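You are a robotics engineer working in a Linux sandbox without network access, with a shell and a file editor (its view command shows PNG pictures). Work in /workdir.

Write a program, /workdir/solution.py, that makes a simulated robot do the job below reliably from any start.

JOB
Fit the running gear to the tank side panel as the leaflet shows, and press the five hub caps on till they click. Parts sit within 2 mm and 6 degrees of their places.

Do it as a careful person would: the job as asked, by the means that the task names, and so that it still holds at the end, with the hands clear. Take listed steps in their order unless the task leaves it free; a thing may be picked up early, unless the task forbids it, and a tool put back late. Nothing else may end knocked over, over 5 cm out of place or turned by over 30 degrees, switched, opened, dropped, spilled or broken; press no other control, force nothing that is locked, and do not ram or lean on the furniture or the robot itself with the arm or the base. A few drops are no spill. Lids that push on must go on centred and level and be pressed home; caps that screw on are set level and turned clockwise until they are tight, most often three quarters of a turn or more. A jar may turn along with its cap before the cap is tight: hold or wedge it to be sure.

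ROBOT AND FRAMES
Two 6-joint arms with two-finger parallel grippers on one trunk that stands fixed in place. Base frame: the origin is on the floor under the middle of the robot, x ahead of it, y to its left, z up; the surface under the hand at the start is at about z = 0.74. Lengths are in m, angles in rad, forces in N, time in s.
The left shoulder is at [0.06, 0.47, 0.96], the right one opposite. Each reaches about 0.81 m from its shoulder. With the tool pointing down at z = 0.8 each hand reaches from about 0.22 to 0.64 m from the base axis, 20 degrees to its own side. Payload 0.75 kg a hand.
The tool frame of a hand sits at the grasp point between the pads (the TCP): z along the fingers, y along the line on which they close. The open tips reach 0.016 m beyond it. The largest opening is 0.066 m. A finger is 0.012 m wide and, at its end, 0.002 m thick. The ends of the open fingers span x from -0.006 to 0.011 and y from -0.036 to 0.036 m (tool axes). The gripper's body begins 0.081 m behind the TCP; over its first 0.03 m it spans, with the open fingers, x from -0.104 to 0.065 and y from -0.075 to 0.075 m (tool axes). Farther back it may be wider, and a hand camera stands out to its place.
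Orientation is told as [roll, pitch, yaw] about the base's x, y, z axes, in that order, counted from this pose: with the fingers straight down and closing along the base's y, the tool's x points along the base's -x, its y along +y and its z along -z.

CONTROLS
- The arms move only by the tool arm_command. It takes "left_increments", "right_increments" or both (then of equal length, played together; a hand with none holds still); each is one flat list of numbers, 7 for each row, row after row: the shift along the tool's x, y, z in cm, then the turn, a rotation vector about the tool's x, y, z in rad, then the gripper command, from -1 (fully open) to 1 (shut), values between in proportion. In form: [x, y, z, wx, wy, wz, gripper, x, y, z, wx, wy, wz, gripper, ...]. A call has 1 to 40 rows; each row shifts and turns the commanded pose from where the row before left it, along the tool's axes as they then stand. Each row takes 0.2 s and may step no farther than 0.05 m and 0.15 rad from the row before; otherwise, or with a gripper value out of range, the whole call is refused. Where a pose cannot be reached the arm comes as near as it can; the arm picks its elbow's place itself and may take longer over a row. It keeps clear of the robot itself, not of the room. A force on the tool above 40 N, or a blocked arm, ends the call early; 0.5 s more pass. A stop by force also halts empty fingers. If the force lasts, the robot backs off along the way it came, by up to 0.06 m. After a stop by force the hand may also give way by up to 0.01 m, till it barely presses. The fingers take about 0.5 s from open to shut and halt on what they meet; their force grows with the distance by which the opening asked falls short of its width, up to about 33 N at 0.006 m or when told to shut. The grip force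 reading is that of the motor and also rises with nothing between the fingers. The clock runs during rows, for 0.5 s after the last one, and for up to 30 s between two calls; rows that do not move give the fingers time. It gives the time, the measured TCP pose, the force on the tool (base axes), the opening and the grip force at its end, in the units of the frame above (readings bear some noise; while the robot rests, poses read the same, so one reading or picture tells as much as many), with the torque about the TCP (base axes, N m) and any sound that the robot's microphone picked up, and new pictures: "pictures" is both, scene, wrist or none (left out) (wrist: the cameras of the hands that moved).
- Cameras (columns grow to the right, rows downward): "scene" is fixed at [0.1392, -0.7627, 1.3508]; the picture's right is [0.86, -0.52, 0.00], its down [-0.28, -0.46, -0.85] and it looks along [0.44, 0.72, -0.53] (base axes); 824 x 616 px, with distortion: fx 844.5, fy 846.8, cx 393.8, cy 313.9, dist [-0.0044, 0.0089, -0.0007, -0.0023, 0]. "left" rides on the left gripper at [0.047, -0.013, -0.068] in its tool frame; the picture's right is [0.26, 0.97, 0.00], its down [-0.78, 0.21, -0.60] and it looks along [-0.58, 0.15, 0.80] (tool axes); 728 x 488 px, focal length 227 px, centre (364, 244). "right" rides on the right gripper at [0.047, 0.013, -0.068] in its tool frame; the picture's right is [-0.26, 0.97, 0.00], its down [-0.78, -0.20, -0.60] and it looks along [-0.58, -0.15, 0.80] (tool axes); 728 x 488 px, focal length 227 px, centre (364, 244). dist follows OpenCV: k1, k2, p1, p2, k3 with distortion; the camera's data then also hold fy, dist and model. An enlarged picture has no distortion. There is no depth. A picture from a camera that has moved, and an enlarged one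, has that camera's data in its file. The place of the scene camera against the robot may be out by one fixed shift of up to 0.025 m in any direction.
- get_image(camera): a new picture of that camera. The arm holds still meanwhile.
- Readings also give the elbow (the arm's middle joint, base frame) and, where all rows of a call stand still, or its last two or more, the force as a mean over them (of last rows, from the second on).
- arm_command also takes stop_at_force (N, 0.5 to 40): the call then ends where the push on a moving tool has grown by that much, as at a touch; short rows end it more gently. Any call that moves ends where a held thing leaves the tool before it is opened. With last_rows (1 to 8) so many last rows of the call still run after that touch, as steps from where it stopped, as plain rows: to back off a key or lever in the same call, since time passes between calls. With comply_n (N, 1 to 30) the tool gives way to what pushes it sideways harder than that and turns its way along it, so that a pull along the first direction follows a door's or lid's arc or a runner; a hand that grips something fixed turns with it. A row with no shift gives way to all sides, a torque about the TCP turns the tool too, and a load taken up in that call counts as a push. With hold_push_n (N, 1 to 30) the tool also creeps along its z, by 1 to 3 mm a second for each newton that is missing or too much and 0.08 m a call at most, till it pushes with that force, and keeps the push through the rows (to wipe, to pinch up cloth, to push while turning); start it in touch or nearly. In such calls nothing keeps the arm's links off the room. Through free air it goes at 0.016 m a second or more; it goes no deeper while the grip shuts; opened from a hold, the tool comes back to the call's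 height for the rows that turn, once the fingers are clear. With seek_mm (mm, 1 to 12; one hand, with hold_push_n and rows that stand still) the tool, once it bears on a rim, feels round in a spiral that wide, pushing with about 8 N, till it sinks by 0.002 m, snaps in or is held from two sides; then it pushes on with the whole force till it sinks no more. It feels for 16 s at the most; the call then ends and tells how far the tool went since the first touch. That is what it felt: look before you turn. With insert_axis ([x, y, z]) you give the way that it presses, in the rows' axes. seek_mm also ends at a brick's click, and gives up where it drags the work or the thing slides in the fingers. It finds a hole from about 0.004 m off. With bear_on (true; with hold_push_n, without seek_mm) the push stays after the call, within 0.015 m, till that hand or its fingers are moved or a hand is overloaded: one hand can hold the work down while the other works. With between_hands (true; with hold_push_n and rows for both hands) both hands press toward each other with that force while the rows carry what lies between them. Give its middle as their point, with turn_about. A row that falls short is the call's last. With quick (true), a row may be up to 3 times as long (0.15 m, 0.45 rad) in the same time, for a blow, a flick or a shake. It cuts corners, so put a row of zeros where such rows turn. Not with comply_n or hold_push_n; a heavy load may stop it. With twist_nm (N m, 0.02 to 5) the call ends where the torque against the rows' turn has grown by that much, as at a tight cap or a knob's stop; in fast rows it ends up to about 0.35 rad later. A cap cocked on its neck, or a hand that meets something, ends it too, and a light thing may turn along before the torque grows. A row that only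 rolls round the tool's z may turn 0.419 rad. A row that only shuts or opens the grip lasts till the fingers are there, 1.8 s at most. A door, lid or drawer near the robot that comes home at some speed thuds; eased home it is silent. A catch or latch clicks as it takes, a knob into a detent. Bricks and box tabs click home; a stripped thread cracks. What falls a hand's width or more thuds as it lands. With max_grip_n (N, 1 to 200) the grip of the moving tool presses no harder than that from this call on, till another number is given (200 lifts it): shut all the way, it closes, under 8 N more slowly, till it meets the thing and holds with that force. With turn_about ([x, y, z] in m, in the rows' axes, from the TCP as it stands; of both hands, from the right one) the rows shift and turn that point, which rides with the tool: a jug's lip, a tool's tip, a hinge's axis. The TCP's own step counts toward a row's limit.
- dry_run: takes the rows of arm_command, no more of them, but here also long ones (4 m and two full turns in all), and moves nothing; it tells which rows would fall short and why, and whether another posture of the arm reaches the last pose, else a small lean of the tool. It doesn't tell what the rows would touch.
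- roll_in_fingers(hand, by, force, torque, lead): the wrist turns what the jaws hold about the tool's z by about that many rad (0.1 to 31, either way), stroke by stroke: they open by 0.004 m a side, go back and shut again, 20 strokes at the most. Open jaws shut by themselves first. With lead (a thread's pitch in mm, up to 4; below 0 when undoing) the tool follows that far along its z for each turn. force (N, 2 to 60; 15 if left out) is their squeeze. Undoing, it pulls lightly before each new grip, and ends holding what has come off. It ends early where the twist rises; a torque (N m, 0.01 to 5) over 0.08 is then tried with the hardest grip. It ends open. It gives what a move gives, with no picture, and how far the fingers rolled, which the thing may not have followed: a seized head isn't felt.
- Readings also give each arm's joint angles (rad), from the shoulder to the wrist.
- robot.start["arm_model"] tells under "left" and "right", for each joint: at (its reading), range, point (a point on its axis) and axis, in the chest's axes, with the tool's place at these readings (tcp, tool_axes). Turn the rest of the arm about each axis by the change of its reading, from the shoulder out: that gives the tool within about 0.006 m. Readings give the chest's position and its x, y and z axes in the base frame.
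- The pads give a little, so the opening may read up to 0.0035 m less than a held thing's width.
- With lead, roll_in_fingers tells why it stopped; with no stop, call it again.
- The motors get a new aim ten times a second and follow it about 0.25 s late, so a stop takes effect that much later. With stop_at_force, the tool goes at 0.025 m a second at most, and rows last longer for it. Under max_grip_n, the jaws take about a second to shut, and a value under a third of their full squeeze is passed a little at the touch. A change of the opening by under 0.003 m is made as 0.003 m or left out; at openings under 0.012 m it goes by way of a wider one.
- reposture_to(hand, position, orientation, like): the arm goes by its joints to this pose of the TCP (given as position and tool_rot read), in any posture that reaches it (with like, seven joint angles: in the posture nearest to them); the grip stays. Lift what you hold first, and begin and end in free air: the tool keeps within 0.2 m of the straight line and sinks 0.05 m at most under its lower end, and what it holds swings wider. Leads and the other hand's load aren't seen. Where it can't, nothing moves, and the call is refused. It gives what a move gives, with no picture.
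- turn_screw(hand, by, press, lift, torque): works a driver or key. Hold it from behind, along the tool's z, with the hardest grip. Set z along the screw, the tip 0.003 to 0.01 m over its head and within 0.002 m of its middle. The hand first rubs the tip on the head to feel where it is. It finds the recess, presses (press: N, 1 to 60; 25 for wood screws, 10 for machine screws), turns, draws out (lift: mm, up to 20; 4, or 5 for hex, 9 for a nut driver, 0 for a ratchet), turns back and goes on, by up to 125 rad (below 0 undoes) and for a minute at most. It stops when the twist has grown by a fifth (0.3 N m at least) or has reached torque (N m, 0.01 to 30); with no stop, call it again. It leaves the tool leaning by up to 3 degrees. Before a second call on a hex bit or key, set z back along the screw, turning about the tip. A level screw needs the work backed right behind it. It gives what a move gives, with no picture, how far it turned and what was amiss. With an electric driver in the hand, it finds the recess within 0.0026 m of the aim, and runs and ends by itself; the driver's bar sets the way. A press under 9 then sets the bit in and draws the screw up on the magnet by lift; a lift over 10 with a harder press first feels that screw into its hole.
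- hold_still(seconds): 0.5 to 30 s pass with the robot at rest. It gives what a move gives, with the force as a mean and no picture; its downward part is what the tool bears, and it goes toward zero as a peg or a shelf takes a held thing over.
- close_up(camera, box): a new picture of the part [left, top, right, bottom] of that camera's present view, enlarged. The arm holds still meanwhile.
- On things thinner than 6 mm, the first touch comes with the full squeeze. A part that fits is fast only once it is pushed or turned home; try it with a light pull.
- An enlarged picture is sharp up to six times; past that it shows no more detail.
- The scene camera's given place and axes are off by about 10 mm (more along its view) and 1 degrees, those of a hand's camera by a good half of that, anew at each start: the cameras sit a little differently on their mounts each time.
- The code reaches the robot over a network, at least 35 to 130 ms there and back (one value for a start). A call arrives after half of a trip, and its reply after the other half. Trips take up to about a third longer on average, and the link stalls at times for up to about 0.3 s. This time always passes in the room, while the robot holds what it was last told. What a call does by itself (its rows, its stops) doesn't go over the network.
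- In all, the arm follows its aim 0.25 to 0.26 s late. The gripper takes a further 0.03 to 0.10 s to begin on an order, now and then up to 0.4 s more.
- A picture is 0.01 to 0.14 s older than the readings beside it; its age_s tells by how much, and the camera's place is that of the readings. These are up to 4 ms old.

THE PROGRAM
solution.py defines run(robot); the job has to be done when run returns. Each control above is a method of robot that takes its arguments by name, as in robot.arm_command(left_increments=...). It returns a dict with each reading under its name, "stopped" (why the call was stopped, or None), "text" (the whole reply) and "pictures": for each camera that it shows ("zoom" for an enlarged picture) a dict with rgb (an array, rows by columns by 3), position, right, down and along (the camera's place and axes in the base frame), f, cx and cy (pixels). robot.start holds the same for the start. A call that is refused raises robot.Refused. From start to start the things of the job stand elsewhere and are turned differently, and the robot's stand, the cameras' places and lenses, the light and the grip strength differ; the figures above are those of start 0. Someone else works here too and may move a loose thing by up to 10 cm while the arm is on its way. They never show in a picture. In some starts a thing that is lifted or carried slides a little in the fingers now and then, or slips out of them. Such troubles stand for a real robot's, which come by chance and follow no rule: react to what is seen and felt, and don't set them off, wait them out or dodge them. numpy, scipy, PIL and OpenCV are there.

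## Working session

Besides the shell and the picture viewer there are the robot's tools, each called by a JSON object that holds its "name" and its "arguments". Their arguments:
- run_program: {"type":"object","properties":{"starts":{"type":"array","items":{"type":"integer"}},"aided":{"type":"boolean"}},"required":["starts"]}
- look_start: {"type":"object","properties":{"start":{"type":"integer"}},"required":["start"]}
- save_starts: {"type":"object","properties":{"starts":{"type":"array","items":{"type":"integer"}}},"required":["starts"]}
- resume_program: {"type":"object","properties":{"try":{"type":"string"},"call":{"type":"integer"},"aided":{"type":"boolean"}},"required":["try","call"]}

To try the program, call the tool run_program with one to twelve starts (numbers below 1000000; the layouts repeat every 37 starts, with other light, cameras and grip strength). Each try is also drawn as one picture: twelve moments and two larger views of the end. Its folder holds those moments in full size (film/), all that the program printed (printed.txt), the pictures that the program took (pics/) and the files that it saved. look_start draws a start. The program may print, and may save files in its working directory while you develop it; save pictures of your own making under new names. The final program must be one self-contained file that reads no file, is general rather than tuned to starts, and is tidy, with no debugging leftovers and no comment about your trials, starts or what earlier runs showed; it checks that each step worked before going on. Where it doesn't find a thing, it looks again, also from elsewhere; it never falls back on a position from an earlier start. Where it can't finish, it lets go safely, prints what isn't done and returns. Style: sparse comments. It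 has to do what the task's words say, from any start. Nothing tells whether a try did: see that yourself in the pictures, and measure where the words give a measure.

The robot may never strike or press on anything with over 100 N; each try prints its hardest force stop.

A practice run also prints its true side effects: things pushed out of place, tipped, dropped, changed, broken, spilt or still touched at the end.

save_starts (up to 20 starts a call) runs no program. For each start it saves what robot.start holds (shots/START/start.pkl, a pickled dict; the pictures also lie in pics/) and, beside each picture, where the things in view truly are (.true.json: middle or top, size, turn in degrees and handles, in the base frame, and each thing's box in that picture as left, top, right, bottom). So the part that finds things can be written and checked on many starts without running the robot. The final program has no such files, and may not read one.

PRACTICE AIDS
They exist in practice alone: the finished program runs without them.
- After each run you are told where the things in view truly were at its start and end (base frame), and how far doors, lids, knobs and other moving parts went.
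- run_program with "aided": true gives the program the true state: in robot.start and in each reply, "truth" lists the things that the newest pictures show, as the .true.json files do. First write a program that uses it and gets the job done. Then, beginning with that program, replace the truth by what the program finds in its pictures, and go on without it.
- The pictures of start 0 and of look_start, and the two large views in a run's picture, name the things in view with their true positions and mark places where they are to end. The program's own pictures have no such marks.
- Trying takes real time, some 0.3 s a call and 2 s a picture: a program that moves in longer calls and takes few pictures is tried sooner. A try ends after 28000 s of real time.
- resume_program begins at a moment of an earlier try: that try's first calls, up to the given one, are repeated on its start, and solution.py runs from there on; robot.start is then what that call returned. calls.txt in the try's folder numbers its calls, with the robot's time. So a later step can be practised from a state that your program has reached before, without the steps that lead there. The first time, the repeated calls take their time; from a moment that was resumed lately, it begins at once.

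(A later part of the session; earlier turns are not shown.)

```bash
cd /workdir; sed -n 1,620p solution.py
```

```text
"""Fits the running gear to the tank side panel and presses the hub caps on.

Everything is reckoned in the frame of the cutting mat, whose grid tells the hand cameras where they are.
"""
import collections
import functools
import itertools

import cv2
import numpy as np
from scipy import ndimage
from scipy.spatial.transform import Rotation

MM = 1e-3
UP = np.array([0.0, 0.0, 1.0])
TABLE_HEIGHT = 0.74
BOARD_THICKNESS = 0.008
BOARD_HALF = np.array([0.15, 0.40])
MAJOR, MINOR = 0.05, 0.01
MAT_COLOUR = np.array([66.0, 97, 133])


class Setback(Exception):
    """A step did not work out; it may be tried again. The place tells where a part was last known to be."""

    def __init__(self, why, place=None):
        super().__init__(why)
        self.place = place


class Snag(Setback):
    """A part has caught on its pin, which may have shifted the panel."""


class Defeat(Exception):
    """The job cannot be finished."""


# ---------------------------------------------------------------- geometry

def norm(v):
    return np.linalg.norm(v, axis=-1)


def unit(v):
    return v / np.maximum(norm(v), 1e-12)[..., None]


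def expm(v):
    return Rotation.from_rotvec(v).as_matrix()


def logm(R):
    return Rotation.from_matrix(R).as_rotvec()


def orthonormal(columns):
    u, _, vt = np.linalg.svd(np.array(columns, float).T)
    return u @ vt


def pose(R=np.eye(3), p=(0, 0, 0)):
    T = np.zeros(np.broadcast_shapes(np.shape(R)[:-2], np.shape(p)[:-1]) + (4, 4))
    T[..., :3, :3], T[..., :3, 3], T[..., 3, 3] = R, p, 1
    return T


def turn(axis, angle):
    """Pose turned about the x, y or z axis (0, 1, 2)."""
    i, j = (axis + 1) % 3, (axis + 2) % 3
    T = np.tile(np.eye(4), np.shape(angle) + (1, 1))
    T[..., i, i] = T[..., j, j] = np.cos(angle)
    T[..., j, i] = np.sin(angle)
    T[..., i, j] = -T[..., j, i]
    return T


def apply(T, points):
    return points @ np.swapaxes(T[..., :3, :3], -1, -2) + (T[..., None, :3, 3] if T.ndim > 2 else T[:3, 3])


def shifted(T, by):
    return pose(p=by) @ T


def difference(A, B):
    """Shift and turn that lead from pose A to pose B."""
    return np.concatenate([B[..., :3, 3] - A[..., :3, 3], logm(B[..., :3, :3] @ np.swapaxes(A[..., :3, :3], -1, -2))], -1)


def swing(a, b):
    """Smallest rotation that takes direction a to direction b."""
    across = np.cross(a, b)
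    return expm(unit(across + [1e-12, 0, 0]) * np.arctan2(norm(across), a @ b))


def angle_between(a, b):
    return np.arccos(np.clip((a * b).sum(-1), -1, 1))


def leaning(azimuth, lean):
    """Tool pointing down, its fingers leaning out toward the azimuth."""
    return turn(2, azimuth) @ turn(1, np.pi - np.asarray(lean))


class Chain:
    """Waist, shoulder, elbow and a spherical wrist; all angles are zero with the arm straight up."""
    USED = [0, 1, 3, 4, 5, 6]
    AXES = [2, 1, 1, 2, 1, 2]

    def __init__(self, model, chest):
        points = np.array(model['point'])[self.USED] + chest
        tcp = pose(orthonormal(model['tool_axes']), np.array(model['tcp']) + chest)
        self.shoulder = points[1]
        self.links = norm(np.diff([points[1], points[2], points[4], tcp[:3, 3]], axis=0))
        home = self.solve(tcp)
        self.sign = np.sign((self.joints(home)[2] * np.array(model['axis'])[self.USED]).sum(1))
        self.zero = home - self.sign * np.array(model['at'])[self.USED]

    def from_readings(self, angles):
        return self.zero + self.sign * np.array(angles)[self.USED]

    def joints(self, q):
        """Tool pose, and each joint's place and axis."""
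        upper, fore, hand = self.links
        T, places, axes = pose(p=self.shoulder), [], []
        for j, (axis, link) in enumerate(zip(self.AXES, (0, upper, fore, 0, 0, hand))):
            T = T @ turn(axis, q[..., j])
            places.append(T[..., :3, 3])
            axes.append(T[..., :3, axis])
            T = T @ pose(p=(0, 0, link))
        return T, np.stack(places, -2), np.stack(axes, -2)

    def tool(self, q):
        return self.joints(q)[0]

    def solve(self, T):
        upper, fore, hand = self.links
        w = T[..., :3, 3] - hand * T[..., :3, 2] - self.shoulder
        waist = np.arctan2(w[..., 1], w[..., 0])
        elbow = np.arccos(np.clip(((w * w).sum(-1) - upper ** 2 - fore ** 2) / (2 * upper * fore), -1, 1))
        lift = np.arctan2(norm(w[..., :2]), w[..., 2]) - np.arctan2(fore * np.sin(elbow), upper + fore * np.cos(elbow))
        M = turn(1, -lift - elbow) @ turn(2, -waist) @ T
        return np.stack([waist, lift, elbow, np.arctan2(M[..., 1, 2], M[..., 0, 2]),
                         np.arccos(np.clip(M[..., 2, 2], -1, 1)), np.arctan2(M[..., 2, 1], -M[..., 2, 0])], -1)

    def torques(self, q, point, force):
        _, places, axes = self.joints(q)
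        return (np.cross(point[..., None, :] - places, force) * axes).sum(-1)

    def load(self, q):
        """How much of the arm's own weight bears on each joint."""
        T, places, _ = self.joints(q)
        ends = [places[..., 1, :], places[..., 2, :], places[..., 4, :], T[..., :3, 3]]
        return sum(self.torques(q, (a + b) / 2, -UP) * (np.arange(6) < count)
                   for a, b, count in zip(ends, ends[1:], (2, 3, 6)))


# ---------------------------------------------------------------- cameras and the mat's grid

class View:
    """A picture with the pose of its camera."""

    def __init__(self, picture, T, white=None):
        self.rgb, self.f, self.T = picture['rgb'], picture['f'], T
        self.centre = np.array([picture['cx'], picture['cy']]) - 0.5
        self.size = np.array(self.rgb.shape[1::-1])
        self.fixed = False
        self.hidden = np.pad(np.zeros(self.size[::-1] - 8, np.uint8), 4, constant_values=255)
        self.smooth = cv2.GaussianBlur(self.rgb.astype(np.float32), (0, 0), 0.8)
        self.blurred = {}
        if white is None:
            mat = self.smooth[blue_mask(self.rgb)]
            white = np.median(mat, 0) if len(mat) > 500 else MAT_COLOUR
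        self.white = white

    @property
    def eye(self):
        return self.T[:3, 3]

    def depth(self, points):
        return (points - self.eye) @ self.T[:3, 2]

    def pixels(self, points):
        q = (points - self.eye) @ self.T[:3, :3]
        return q[..., :2] / np.maximum(q[..., 2:], 1e-4) * self.f + self.centre

    def rays(self, uv):
        return np.concatenate([(uv - self.centre) / self.f, np.ones(uv.shape[:-1] + (1,))], -1)

    def shows(self, uv):
        return sample(self.hidden, uv, 255) == 0

    def hues(self):
        """Redness, blueness and brightness, with the mat for a white card."""
        red, green, blue = np.moveaxis(np.log((self.smooth + 4) / np.float32(self.white + 4)), -1, 0)
        return red - green, blue - green, green

    def tones(self, sigma):
        """The blurred picture on a log scale; a fourth channel tells how olive green it is."""
        if sigma not in self.blurred:
            warm, cool, _ = self.hues
            olive = np.clip((-0.38 - cool) / 0.2, 0, 1) * np.clip((0.48 - warm) / 0.12, 0, 1)
            tones = cv2.GaussianBlur(np.dstack([self.rgb, olive]), (0, 0), sigma)
            tones[..., :3] = np.log(tones[..., :3] + 20)
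            self.blurred[sigma] = tones
        return self.blurred[sigma]


def sample(image, uv, outside=0):
    flat = np.clip(uv, -1e4, 1e4).astype(np.float32).reshape(-1, uv.shape[-2], 2)
    values = cv2.remap(image, flat, None, cv2.INTER_LINEAR, borderValue=(outside,) * 4)
    return values.reshape(uv.shape[:-1] + image.shape[2:])


def blue_mask(rgb):
    r, g, b = cv2.split(cv2.GaussianBlur(rgb, (0, 0), 1.2).astype(np.float32))
    return (b > 1.25 * r + 6) & (b > 1.08 * g) & (g > 1.12 * r) & (b > 45)


def grid_marks(view):
    """Points on the mat's light lines: their rays, the planes through their lines, and their strengths."""
    mat = cv2.morphologyEx(blue_mask(view.rgb).astype(np.uint8), cv2.MORPH_CLOSE, np.ones((3, 3), np.uint8))
    mat = cv2.erode(mat, np.ones((9, 9), np.uint8), borderValue=0) > 0
    grey = np.log(view.rgb.astype(np.float32) @ np.float32([0.5, 0.4, 0.1]) + 8)
    gx, gy, xx, xy, yy = (ndimage.gaussian_filter(grey, 1.2, order=order)
                          for order in ((0, 1), (1, 0), (0, 2), (1, 1), (2, 0)))
    power = np.maximum(np.hypot((xx - yy) / 2, xy) - (xx + yy) / 2, 0) * mat
    angle = np.arctan2(cv2.GaussianBlur(-2 * power * xy, (0, 0), 3), cv2.GaussianBlur(power * (yy - xx), (0, 0), 3)) / 2
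    nx, ny = np.cos(angle), np.sin(angle)
    bend = -(xx * nx * nx + 2 * xy * nx * ny + yy * ny * ny)
    offset = (gx * nx + gy * ny) / np.maximum(bend, 1e-6)
    y, x = np.nonzero(mat & (bend > 0.003) & (np.abs(offset) * np.maximum(np.abs(nx), np.abs(ny)) <= 0.55))
    if len(x) < 150:
        return None
    best = np.argsort(-bend[y, x])[:7000]
    at = y[best], x[best]
    rays = view.rays(np.c_[at[1] + nx[at] * offset[at], at[0] + ny[at] * offset[at]])
    planes = unit(np.cross(rays, np.c_[-ny[at], nx[at], 0 * nx[at]]))
    return rays, planes, np.minimum(bend[at] / np.percentile(bend[at], 90), 1.3)


def sort_marks(marks, R):
    """Keeps the marks that run along a grid direction and tells the axis that each lies across."""
    rays, planes, strength = marks
    tilt = np.abs(planes @ R.T)[:, :2]
    good = (tilt.min(1) < 0.12) & (unit(rays) @ R[2] < -0.2)
    return rays[good], tilt.argmax(1)[good], strength[good]


def level_on_grid(marks, R):
    _, planes, strength = marks
    for scale in (0.15, 0.1, 0.07, 0.05, 0.04, 0.03, 0.03, 0.02, 0.02):
        normals = planes @ R.T
        along = np.eye(3)[np.abs(normals[:, :2]).argmin(1)]
        error, J = (normals * along).sum(1), np.cross(normals, along)
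        JW = J.T * (strength / (1 + (error / scale) ** 2)) ** 2
        R = expm(-np.linalg.solve(JW @ J + 1e-3 * np.eye(3), JW @ error)) @ R
    return R


def place_on_grid(marks, R, guess):
    """The camera's place that suits the grid's spacing and lies nearest to the guess."""
    rays, across, strength = sort_marks(marks, R)
    d = rays @ R.T
    slope = d[np.arange(len(d)), across] / -d[:, 2]
    weight = strength ** 2 / (1 + (norm(d[:, :2]) / d[:, 2] / 2) ** 4)
    step = MAJOR / 100
    comb = sum(share * np.exp(-0.5 * (off_line(np.arange(100) * step, period) / max(0.8 * MM, 0.006 * guess[2])) ** 2)
               for period, share in ((MAJOR, 1), (MINOR, 0.3)))
    comb = np.conj(np.fft.rfft(comb - comb.mean()))
    best = (-np.inf, guess)
    for height in np.arange(max(guess[2] - 0.03, 0.015), guess[2] + 0.03, 0.003 * guess[2]):
        score, place = 0, np.r_[guess[:2], height]
        for axis in (0, 1):
            mine = across == axis
            counts = np.bincount(np.rint((guess[axis] + height * slope[mine]) / step).astype(int) % 100, weight[mine], 100)
            match = np.fft.irfft(np.fft.rfft(counts) * comb, 100)
            score += match.max() / np.sqrt(counts.sum() + 1e-9)
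            place[axis] -= off_line(match.argmax() * step, MAJOR)
        best = max(best, (score, place), key=lambda pair: pair[0])
    return best[1]


def off_line(x, period):
    return (x + period / 2) % period - period / 2


def fit_grid(marks, f, guess, sure=False):
    """Refines a camera pose; gives None unless the marks then lie on the grid.

    The strongest marks have to lie on its major lines, unless the guess is sure to be nearer than half a small square.
    """
    rays, across, strength = sort_marks(marks, guess[:3, :3])
    if min((across == 0).sum(), (across == 1).sum()) < 40:
        return None
    rows, T = np.arange(len(rays)), guess
    prior = np.diag(np.repeat([0.05 / MM, 10.0], 3) ** 2)
    coarse = [(MINOR if sure else MAJOR, scale) for scale in (6, 4, 3, 2, 1.5, 1)]
    for period, scale in coarse + [(MINOR, scale) for scale in (1, 0.7, 0.5, 0.4, 0.4)]:
        d = rays @ T[:3, :3].T
        reach = -T[2, 3] / d[:, 2]
        G = np.eye(3)[across]
        G[:, 2] = -d[rows, across] / d[:, 2]
        pixel = norm((G @ T[:3, :3])[:, :2]) * reach / f
        error = off_line((T[:3, 3] + d * reach[:, None])[rows, across], period) / pixel
        J = np.c_[G, np.cross(d, G) * reach[:, None]] / pixel[:, None]
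        JW = J.T * (strength ** (2 if period == MAJOR else 1) / (1 + (error / scale) ** 2) ** 2 * (period / pixel > 4 * scale))
        step = -np.linalg.solve(JW @ J + prior, JW @ error + prior @ difference(guess, T))
        T = pose(expm(step[3:]) @ T[:3, :3], T[:3, 3] + step[:3])
    near = np.abs(error) < 0.8
    line = np.rint((T[:3, 3] + d * reach[:, None])[rows, across] / MINOR) % 5
    for axis in (0, 1):
        mine = across == axis
        weights = [strength[mine & near & (line == i)] for i in range(5)]
        astray = not sure and np.argmax([w.sum() / (len(w) + 10) for w in weights])
        if astray or np.average(near[mine], weights=strength[mine] ** 2) < 0.85:
            return None
    return T


def localise(view, doubt):
    """Corrects the view's pose by the grid; the doubt is how far off its place may be."""
    marks, guess = grid_marks(view), view.T
    if marks is None:
        return

    def attempts():
        yield fit_grid(marks, view.f, guess)
        if doubt < MINOR:
            yield fit_grid(marks, view.f, guess, sure=True)
        yield fit_grid(marks, view.f, pose(guess[:3, :3], place_on_grid(marks, guess[:3, :3], guess[:3, 3])))
        for nudge in [(0, 0, 0), (0, 0, 0.12), (0, 0, -0.12), *itertools.product((0.08, -0.08), (0.08, -0.08), (0,))]:
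            R = level_on_grid(marks, expm(nudge) @ guess[:3, :3])
            yield fit_grid(marks, view.f, pose(R, place_on_grid(marks, R, guess[:3, 3])))

    for T in attempts():
        if T is None:
            continue
        T[:2, 3] = guess[:2, 3] + off_line(T[:2, 3] - guess[:2, 3], MAJOR)
        if norm(T[:3, 3] - guess[:3, 3]) < doubt and norm(difference(guess, T)[3:]) < 0.02 + 6 * doubt:
            view.T, view.fixed = T, True
            return


# ---------------------------------------------------------------- shapes, and fitting them to edges in pictures

class Round:
    """A body of revolution, in mm.

    Each ring is (radius, height, slopes of the two faces that meet there, weight). A wall is given by the radius and
    height at its two ends. Walls, and rings of negative weight, show only where they form the silhouette.
    """

    def __init__(self, name, radius, height, rings, walls):
        self.name, self.radius, self.height = name, radius * MM, height * MM
        samples = []
        for r, z, low, high, weight in rings:
            count = 48 if r > 5 else 24
            samples += [(r * MM, z * MM, np.radians(low), np.radians(high), (i + 0.5) * 2 * np.pi / count, 0, weight)
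                        for i in range(count)]
        for (r0, z0, r1, z1), side in itertools.product(walls, (1, -1)):
            slope = np.arctan2(r0 - r1, z1 - z0)
            count = 2 * int(np.clip(np.hypot(r1 - r0, z1 - z0) / 2, 2, 8))
            samples += [(r * MM, z * MM, slope, slope, 0, side, 1) for r, z in np.linspace((r0, z0), (r1, z1), count + 2)[1:-1]]
        *self.samples, weights = np.array(samples).T
        self.weights, self.crease = np.abs(weights), weights > 0

    def outline(self, foot, axis, eye):
        """Edge points, their directions and whether they show, for many poses at once."""
        r, z, low, high, angle, side = self.samples
        rise = ((eye - foot) * axis).sum(1, keepdims=True)
        out = eye - foot - rise * axis + 1e-9
        far = norm(out)[:, None]
        axes = np.stack([out / far, np.cross(axis, out / far), axis], 1)
        grazing = (r - np.tan(low * np.abs(side)) * (rise - z)) / far
        angle = np.where(side == 0, angle, side * np.arccos(np.clip(grazing, -1, 1)))
        cos, sin = np.cos(angle), np.sin(angle)
        lower, upper = (np.cos(s) * (far * cos - r) + np.sin(s) * (rise - z) for s in (low, high))
        shown = (lower * upper < 0) | (self.crease & (lower > 0.15 * np.hypot(far, rise)))
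        points = foot[:, None] + np.stack([r * cos, r * sin, z + 0 * cos], -1) @ axes
        along = np.where((side == 0)[:, None], np.stack([-sin, cos, 0 * cos], -1),
                         np.stack([-np.sin(low) * cos, -np.sin(low) * sin, np.cos(low) + 0 * cos], -1)) @ axes
        return points, along, np.where(side == 0, shown, np.abs(grazing) < 0.9)


def wheel(name, radius, height, face, groove):
    rings = [(r, height, 90, 90, 1) for r in (4.5, 8.0, *face, radius - 0.75)]
    rings += [(radius, height - 0.8, 0, 45, 1), (radius, 0.8, 0, 0, 0.5)] + [(radius, z, 0, 0, 0.5) for z in groove]
    return Round(name, radius, height, rings, [(radius, 0.8, radius, groove[0]), (radius, groove[1], radius, height - 0.8)])


COVER = Round('final drive cover', 17, 10, [(4.5, 10, 90, 90, 1), (16.85, 9.85, 0, 90, 1), (17, 0.3, 0, 0, 1)], [(17, 0.3, 17, 9.7)])
DRIVE = wheel('drive wheel', 20, 20, (16.0, 17.0), (7.4, 12.6))
IDLER = wheel('idler wheel', 15.5, 20, (12.5,), (7.4, 12.6))
RUBBER = wheel('rubber-tyred wheel', 26, 22, (20.5, 21.5), (8.2, 13.8))
STEEL = wheel('steel-rimmed wheel', 25, 22, (21.6, 22.7), (8.2, 13.8))
CAP = Round('hub cap', 8, 12.4,
            [(8, 9.4, 0, 44, 1), (6.1, 11.4, 44, 76, -1), (8, 6.6, 0, 0, 0.3), (7.9, 0.2, -90, 0, 1), (2.5, 0, -90, -90, 1)],
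            [(8, 0.2, 8, 9.4), (8, 9.4, 6.1, 11.4), (6.1, 11.4, 2, 12.4)])
AXLE = Round('axle', 3, 37, [(3, 31.2, 0, 90, 1), (2, 36, 0, 45, 0.5), (1, 37, 45, 90, 1)], [(3, 10, 3, 31), (2, 32, 2, 36)])
DRIVE_PIN = Round('drive pin', 3, 34, [(2.8, 33.5, 0, 60, 1)], [(3, 6, 3, 33)])
IDLER_PIN = Round('idler pin', 3, 32, [(2.8, 31.5, 0, 60, 1), (8, 11, 0, 90, 0.5)], [(3, 12, 3, 31)])


class Part:
    def __init__(self, kind, foot, axis=UP):
        self.kind, self.foot, self.axis = kind, np.array(foot, float), np.array(axis, float)

    @property
    def middle(self):
        return self.foot + self.axis * self.kind.height / 2

    @property
    def top(self):
        return self.foot + self.axis * self.kind.height

    @property
    def tilt(self):
        return angle_between(self.axis, UP)

    @property
    def lowest(self):
        return self.middle[2] - self.kind.height / 2 * abs(self.axis[2]) - self.kind.radius * np.sin(self.tilt)

    def moved(self, T):
        return Part(self.kind, apply(T, self.foot), T[:3, :3] @ self.axis)

    def raised(self, by):
        return Part(self.kind, self.foot + by * UP, self.axis)

    def rim(self):
        angle = np.arange(16) * np.pi / 8
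        ring = self.foot + self.kind.radius * np.c_[np.cos(angle), np.sin(angle), 0 * angle] @ swing(UP, self.axis).T
        return np.r_[ring, ring + self.kind.height * self.axis]

    def distance(self, points):
        d = points - self.middle
        along = d @ self.axis
        return outside(np.sqrt(np.maximum((d * d).sum(-1) - along ** 2, 0)) - self.kind.radius,
                       np.abs(along) - self.kind.height / 2)


Fit = collections.namedtuple('Fit', 'part score share')


def outside(*gaps):
    """Distance from a solid, given how far a point lies beyond each of its faces."""
    gaps = np.array(gaps)
    return np.sqrt((np.maximum(gaps, 0) ** 2).sum(0)) + np.minimum(gaps.max(0), 0)


OPENING = 0.066
TIP = 0.016
# tool z, the finger's two sides in tool x, its thickness
FINGER = np.array([(16, -4.5, 8.5, 2), (-28, -17, 18, 22), (-46, -24, 34, 30), (-81, -22, 24, 30)]) * MM


def finger_points(opening, side, levels):
    back, front, thick = (np.interp(-levels, -FINGER[:, 0], column) for column in FINGER.T[1:])
    return np.concatenate([np.c_[x, side * (opening / 2 + y), levels]
                           for x in (back, (back + front) / 2, front) for y in (0 * thick, thick)])


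def hand_points(opening, camera):
    """Points on a hand, and the room that each should have."""
    levels = np.array([16, 10, 3, -5, -15, -26, -38, -50, -65]) * MM
    fingers = np.concatenate([finger_points(opening, side, levels) for side in (1, -1)])
    rail = list(itertools.product((-0.03, 0.03), np.linspace(-0.075, 0.075, 7), (-0.081,)))
    housing = [(x, y, z) for x, z in ((-0.118, -0.123), (-0.106, -0.097), (-0.085, -0.106), (-0.06, -0.117))
               for y in (-0.03, -0.01, 0.01, 0.03)]
    body = np.r_[rail, housing]
    points = np.r_[fingers, body, [camera, camera + (0.009, 0, -0.013), (0, 0, -0.14), (0, 0, -0.2)]]
    return points, np.r_[0.5 * MM + 0.08 * (TIP - fingers[:, 2]), np.full(len(body), 8 * MM), 0.014, 0.016, 0.05, 0.05]


def candidates(start, x):
    """Poses near a start: x holds shifts of the middle, then how far the axis tips about y and toward y."""
    forward = unit(np.cross(start.axis, (1e-4, 1, 0)))
    axis = unit(start.axis + x[:, 3:] @ np.array([forward, np.cross(start.axis, forward)]))
    return start.middle + x[:, :3] - axis * start.kind.height / 2, axis


def traced(view, kind, foot, axis):
    points, along, facing = kind.outline(foot, axis, view.eye)
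    uv = view.pixels(points)
    return uv, unit(view.pixels(points + 1e-4 * along) - uv)[..., ::-1] * (1, -1), kind.weights * (facing & view.shows(uv))


def olive_contrast(view, uv, sigma):
    """How much greener it is inside than outside the convex hull of each set of points."""
    outward = turn(2, np.arange(48) * np.pi / 24)[:, :2, 0].astype(np.float32)
    corners = np.take_along_axis(uv, (outward @ np.swapaxes(np.float32(uv), 1, 2)).argmax(2)[..., None], 1)
    sides = np.roll(corners, -1, 1) - corners
    middle, step = corners + sides / 2, sigma * unit(sides)[..., ::-1] * (1, -1)
    inside, beyond = (sample(view.tones(sigma), middle + way * step)[..., 3] for way in (-1, 1))
    length = norm(sides) * view.shows(middle)
    return ((inside - beyond) * length).sum(1) / np.maximum(length.sum(1), 0.5 * norm(sides).sum(1))


def edge_score(views, kind, foot, axis, blur):
    """How well each pose's outline lies on edges. The caps are dark, so their colour has to help."""
    total = 0
    for view in views:
        sigma = 2 ** (np.rint(2 * np.log2(max(blur * view.f / view.depth(foot[0]), 0.7))) / 2)
        uv, normal, weight = traced(view, kind, foot, axis)
        step = sample(view.tones(sigma), uv + sigma * normal) - sample(view.tones(sigma), uv - sigma * normal)
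        step = norm((step[..., :3] * (weight > 0)[..., None]).reshape(len(foot), -1, 2, 3).mean(2))
        total = total + ((step / (step + 0.35) - 0.2) * weight.reshape(len(foot), -1, 2).mean(2)).sum(1) / kind.weights.sum()
        if kind is CAP:
            total = total + 0.15 * olive_contrast(view, uv, sigma)
    return total


def search(views, start, doubt, rng):
    """Finds the pose whose outline lies best on edges, narrowing a cloud of guesses."""
    mean, cover = np.zeros(5), np.diag(doubt ** 2)
    for blur in np.array([1.0, 1.0, 0.7, 0.7, 0.5, 0.5, 0.35, 0.35, 0.25]) * MM:
        x = np.r_[mean[None], mean + rng.standard_normal((149, 5)) @ np.linalg.cholesky(cover).T]
        score = edge_score(views, start.kind, *candidates(start, x), blur) - 0.002 * ((x / doubt) ** 2).sum(1)
        best = x[np.argsort(-score)[:16]]
        mean, cover = best[:6].mean(0), 0.25 * cover + 1.1 * np.cov(best.T)
    return mean


def polish(views, start, doubt, x):
    """Pulls the outline onto the nearest edges; also tells what share of it has found one."""
    offsets = np.arange(-6, 6.1, 0.5)
    nudge = np.array([1e-5, 1e-5, 1e-5, 1e-3, 1e-3])
    for window in (2.5, 2.0, 1.5, 1.2, 1.0):
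        A, b, found, seen = np.diag(doubt ** -2.0), -x / doubt ** 2, 0, 1e-9
        for view in views:
            uv, normal, weight = traced(view, start.kind, *candidates(start, x + np.r_[np.zeros((1, 5)), np.diag(nudge)]))
            n, weight = normal[0], weight[0]
            line = uv[0, :, None] + offsets[:, None] * n[:, None]
            colours = sum(sample(view.smooth, line + aside * n[:, None, ::-1] * (1, -1)) for aside in (-1.5, 0, 1.5)) / 3
            slope = norm(colours[:, 2:] - colours[:, :-2])
            rows = np.arange(len(slope))
            peaks = (slope[:, 1:-1] >= slope[:, :-2]) & (slope[:, 1:-1] > slope[:, 2:])
            i = 1 + np.argmax(peaks * np.sqrt(slope[:, 1:-1]) * np.exp(-0.5 * (offsets[2:-2] / window) ** 2), 1)
            before, peak, after = slope[rows, i - 1], slope[rows, i], slope[rows, i + 1]
            error = offsets[i + 1] + 0.25 * (after - before) / np.maximum(2 * peak - before - after, 1e-3)
            firm = peak ** 2 / (peak ** 2 + 9) * peaks[rows, i - 1]
            J = (((uv[1:] - uv[0]) * n).sum(-1) / nudge[:, None]).T
            JW = J.T * (0.3 * weight * firm / (1 + (1.5 * error / window) ** 2) ** 2)
            A, b = A + JW @ J, b + JW @ error
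            found, seen = found + (weight * firm * (np.abs(error) < 1.2)).sum(), seen + weight.sum()
        x = x + np.linalg.solve(A, b)
    return x, found / max(seen, 0.25 * start.kind.weights.sum())


def fit(views, starts, doubt, tries=2):
    """The best pose near any of the starts, with its score and the share of its outline that the pictures bear out."""
    rng, results = np.random.default_rng(0), []
    for start in starts:
        for x in [np.zeros(5)] + [search(views, start, doubt, rng) for _ in range(tries)]:
            x, share = polish(views, start, doubt, x)
            foot, axis = candidates(start, x[None])
            score = edge_score(views, start.kind, foot, axis, 0.2 * MM)[0] - 0.002 * ((x / doubt) ** 2).sum()
            results.append(Fit(Part(start.kind, foot[0], axis[0]), score + 0.1 * share, share))
    return max(results, key=lambda result: result.score)


def doubt_of(shift, tip):
    return np.r_[np.broadcast_to(shift, 3) * MM, np.broadcast_to(tip, 2)]


def hide(view, points, margin):
    uv = view.pixels(points[view.depth(points) > 0.004])
    if len(uv) > 2:
        hull = cv2.convexHull(np.clip(uv, -2e4, 2e4).astype(np.int32))
        cv2.fillConvexPoly(view.hidden, hull, 255)
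        cv2.polylines(view.hidden, [hull], True, 255, max(1, int(2 * margin * view.f / 0.09)))


# ---------------------------------------------------------------- finding things by their colours

UNSEEN, BLUE, WOOD, GREEN, RED, GREY, DARK, OTHER = range(8)
CELL = 1.5 * MM
CHART = np.stack(np.meshgrid(np.arange(-0.24, 0.33, CELL), np.arange(-0.52, 0.52, CELL), (0.0,), indexing='ij'), -1)[:, :, 0]

# rings on each part's face: inner and outer radius in mm, their colours, the share that is expected to have them
MARKINGS = {
    RUBBER: [(6, 19, [GREEN], 0.9), (22.5, 25.5, [GREY, DARK], 0.7)],
    STEEL: [(6, 23, [GREY], 0.85), (32, 36, [BLUE, WOOD, GREEN], 0.8)],
    DRIVE: [(6, 14, [GREEN], 0.9), (17, 19.5, [GREY], 0.7), (25, 28, [BLUE, WOOD], 0.6)],
    COVER: [(6, 15, [RED], 0.9)],
    IDLER: [(6, 14, [GREEN], 0.95), (18.5, 22, [BLUE, WOOD], 0.6)],
    CAP: [(0, 6, [GREEN], 0.9), (12, 15, [BLUE, WOOD, GREY, DARK], 0.85)],
}
GREEN_WHEELS = RUBBER, DRIVE, IDLER
ON_RIM = Round('any wheel on its rim', 26, 26, [], [(26, 0, 26, 26)])
RIM_MARKINGS = {ON_RIM: [(0, 13, [GREEN, GREY, DARK, RED], 0.9), (33, 37, [BLUE, WOOD], 0.7)]}

# the side panel in its own frame, in mm: the plate's outline and the pins, from the drive end on
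PLATE = np.array([(8, 189), (20.5, 177), (20.5, -177), (8, -189), (-20.5, -150), (-20.5, 165)]) * MM
PINS = [(DRIVE_PIN, 4.5, 168.7), *((AXLE, -19.5, y) for y in (116.4, 62.3, 8.2, -56.2, -112.4)), (IDLER_PIN, 4.5, -168.7)]
# the leaflet's steps: the part, its pin, and the height of its seat
STEPS = [(COVER, 0, 4), (DRIVE, 0, 14), (IDLER, 6, 11), (RUBBER, 1, 9), (RUBBER, 5, 9), (STEEL, 4, 9), (STEEL, 2, 9), (STEEL, 3, 9),
         *((CAP, pin, 31) for pin in range(1, 6))]
SWING_ARM = np.array([(-7, 1), (1, 7), (21, -17), (13, -25)]) * MM
LEAFLET_HALF = 0.21


def colours(view):
    warm, cool, bright = view.hues
    yellowish = cool < -0.51
    rules = [(view.hidden > 0, UNSEEN), (cool < -1.05, OTHER), (warm > 0.85, RED), (cool > -0.17, BLUE),
             (yellowish & (warm < 0.42) & (view.smooth[..., 0] < 215), GREEN), (yellowish & (bright > -0.9), WOOD), (bright < -0.35, DARK)]
    return np.select(*zip(*rules), GREY).astype(np.uint8)


def colours_at(view, labels, points, reach=0.42):
    uv = np.clip(view.pixels(points), -1e4, 1e4).astype(np.float32)
    sight = view.eye - points
    clear = (view.depth(points) > 0.02) & (norm(sight) < np.minimum(reach, 2.2 * sight[..., 2]))
    return cv2.remap(labels, uv, None, cv2.INTER_NEAREST) * clear
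```

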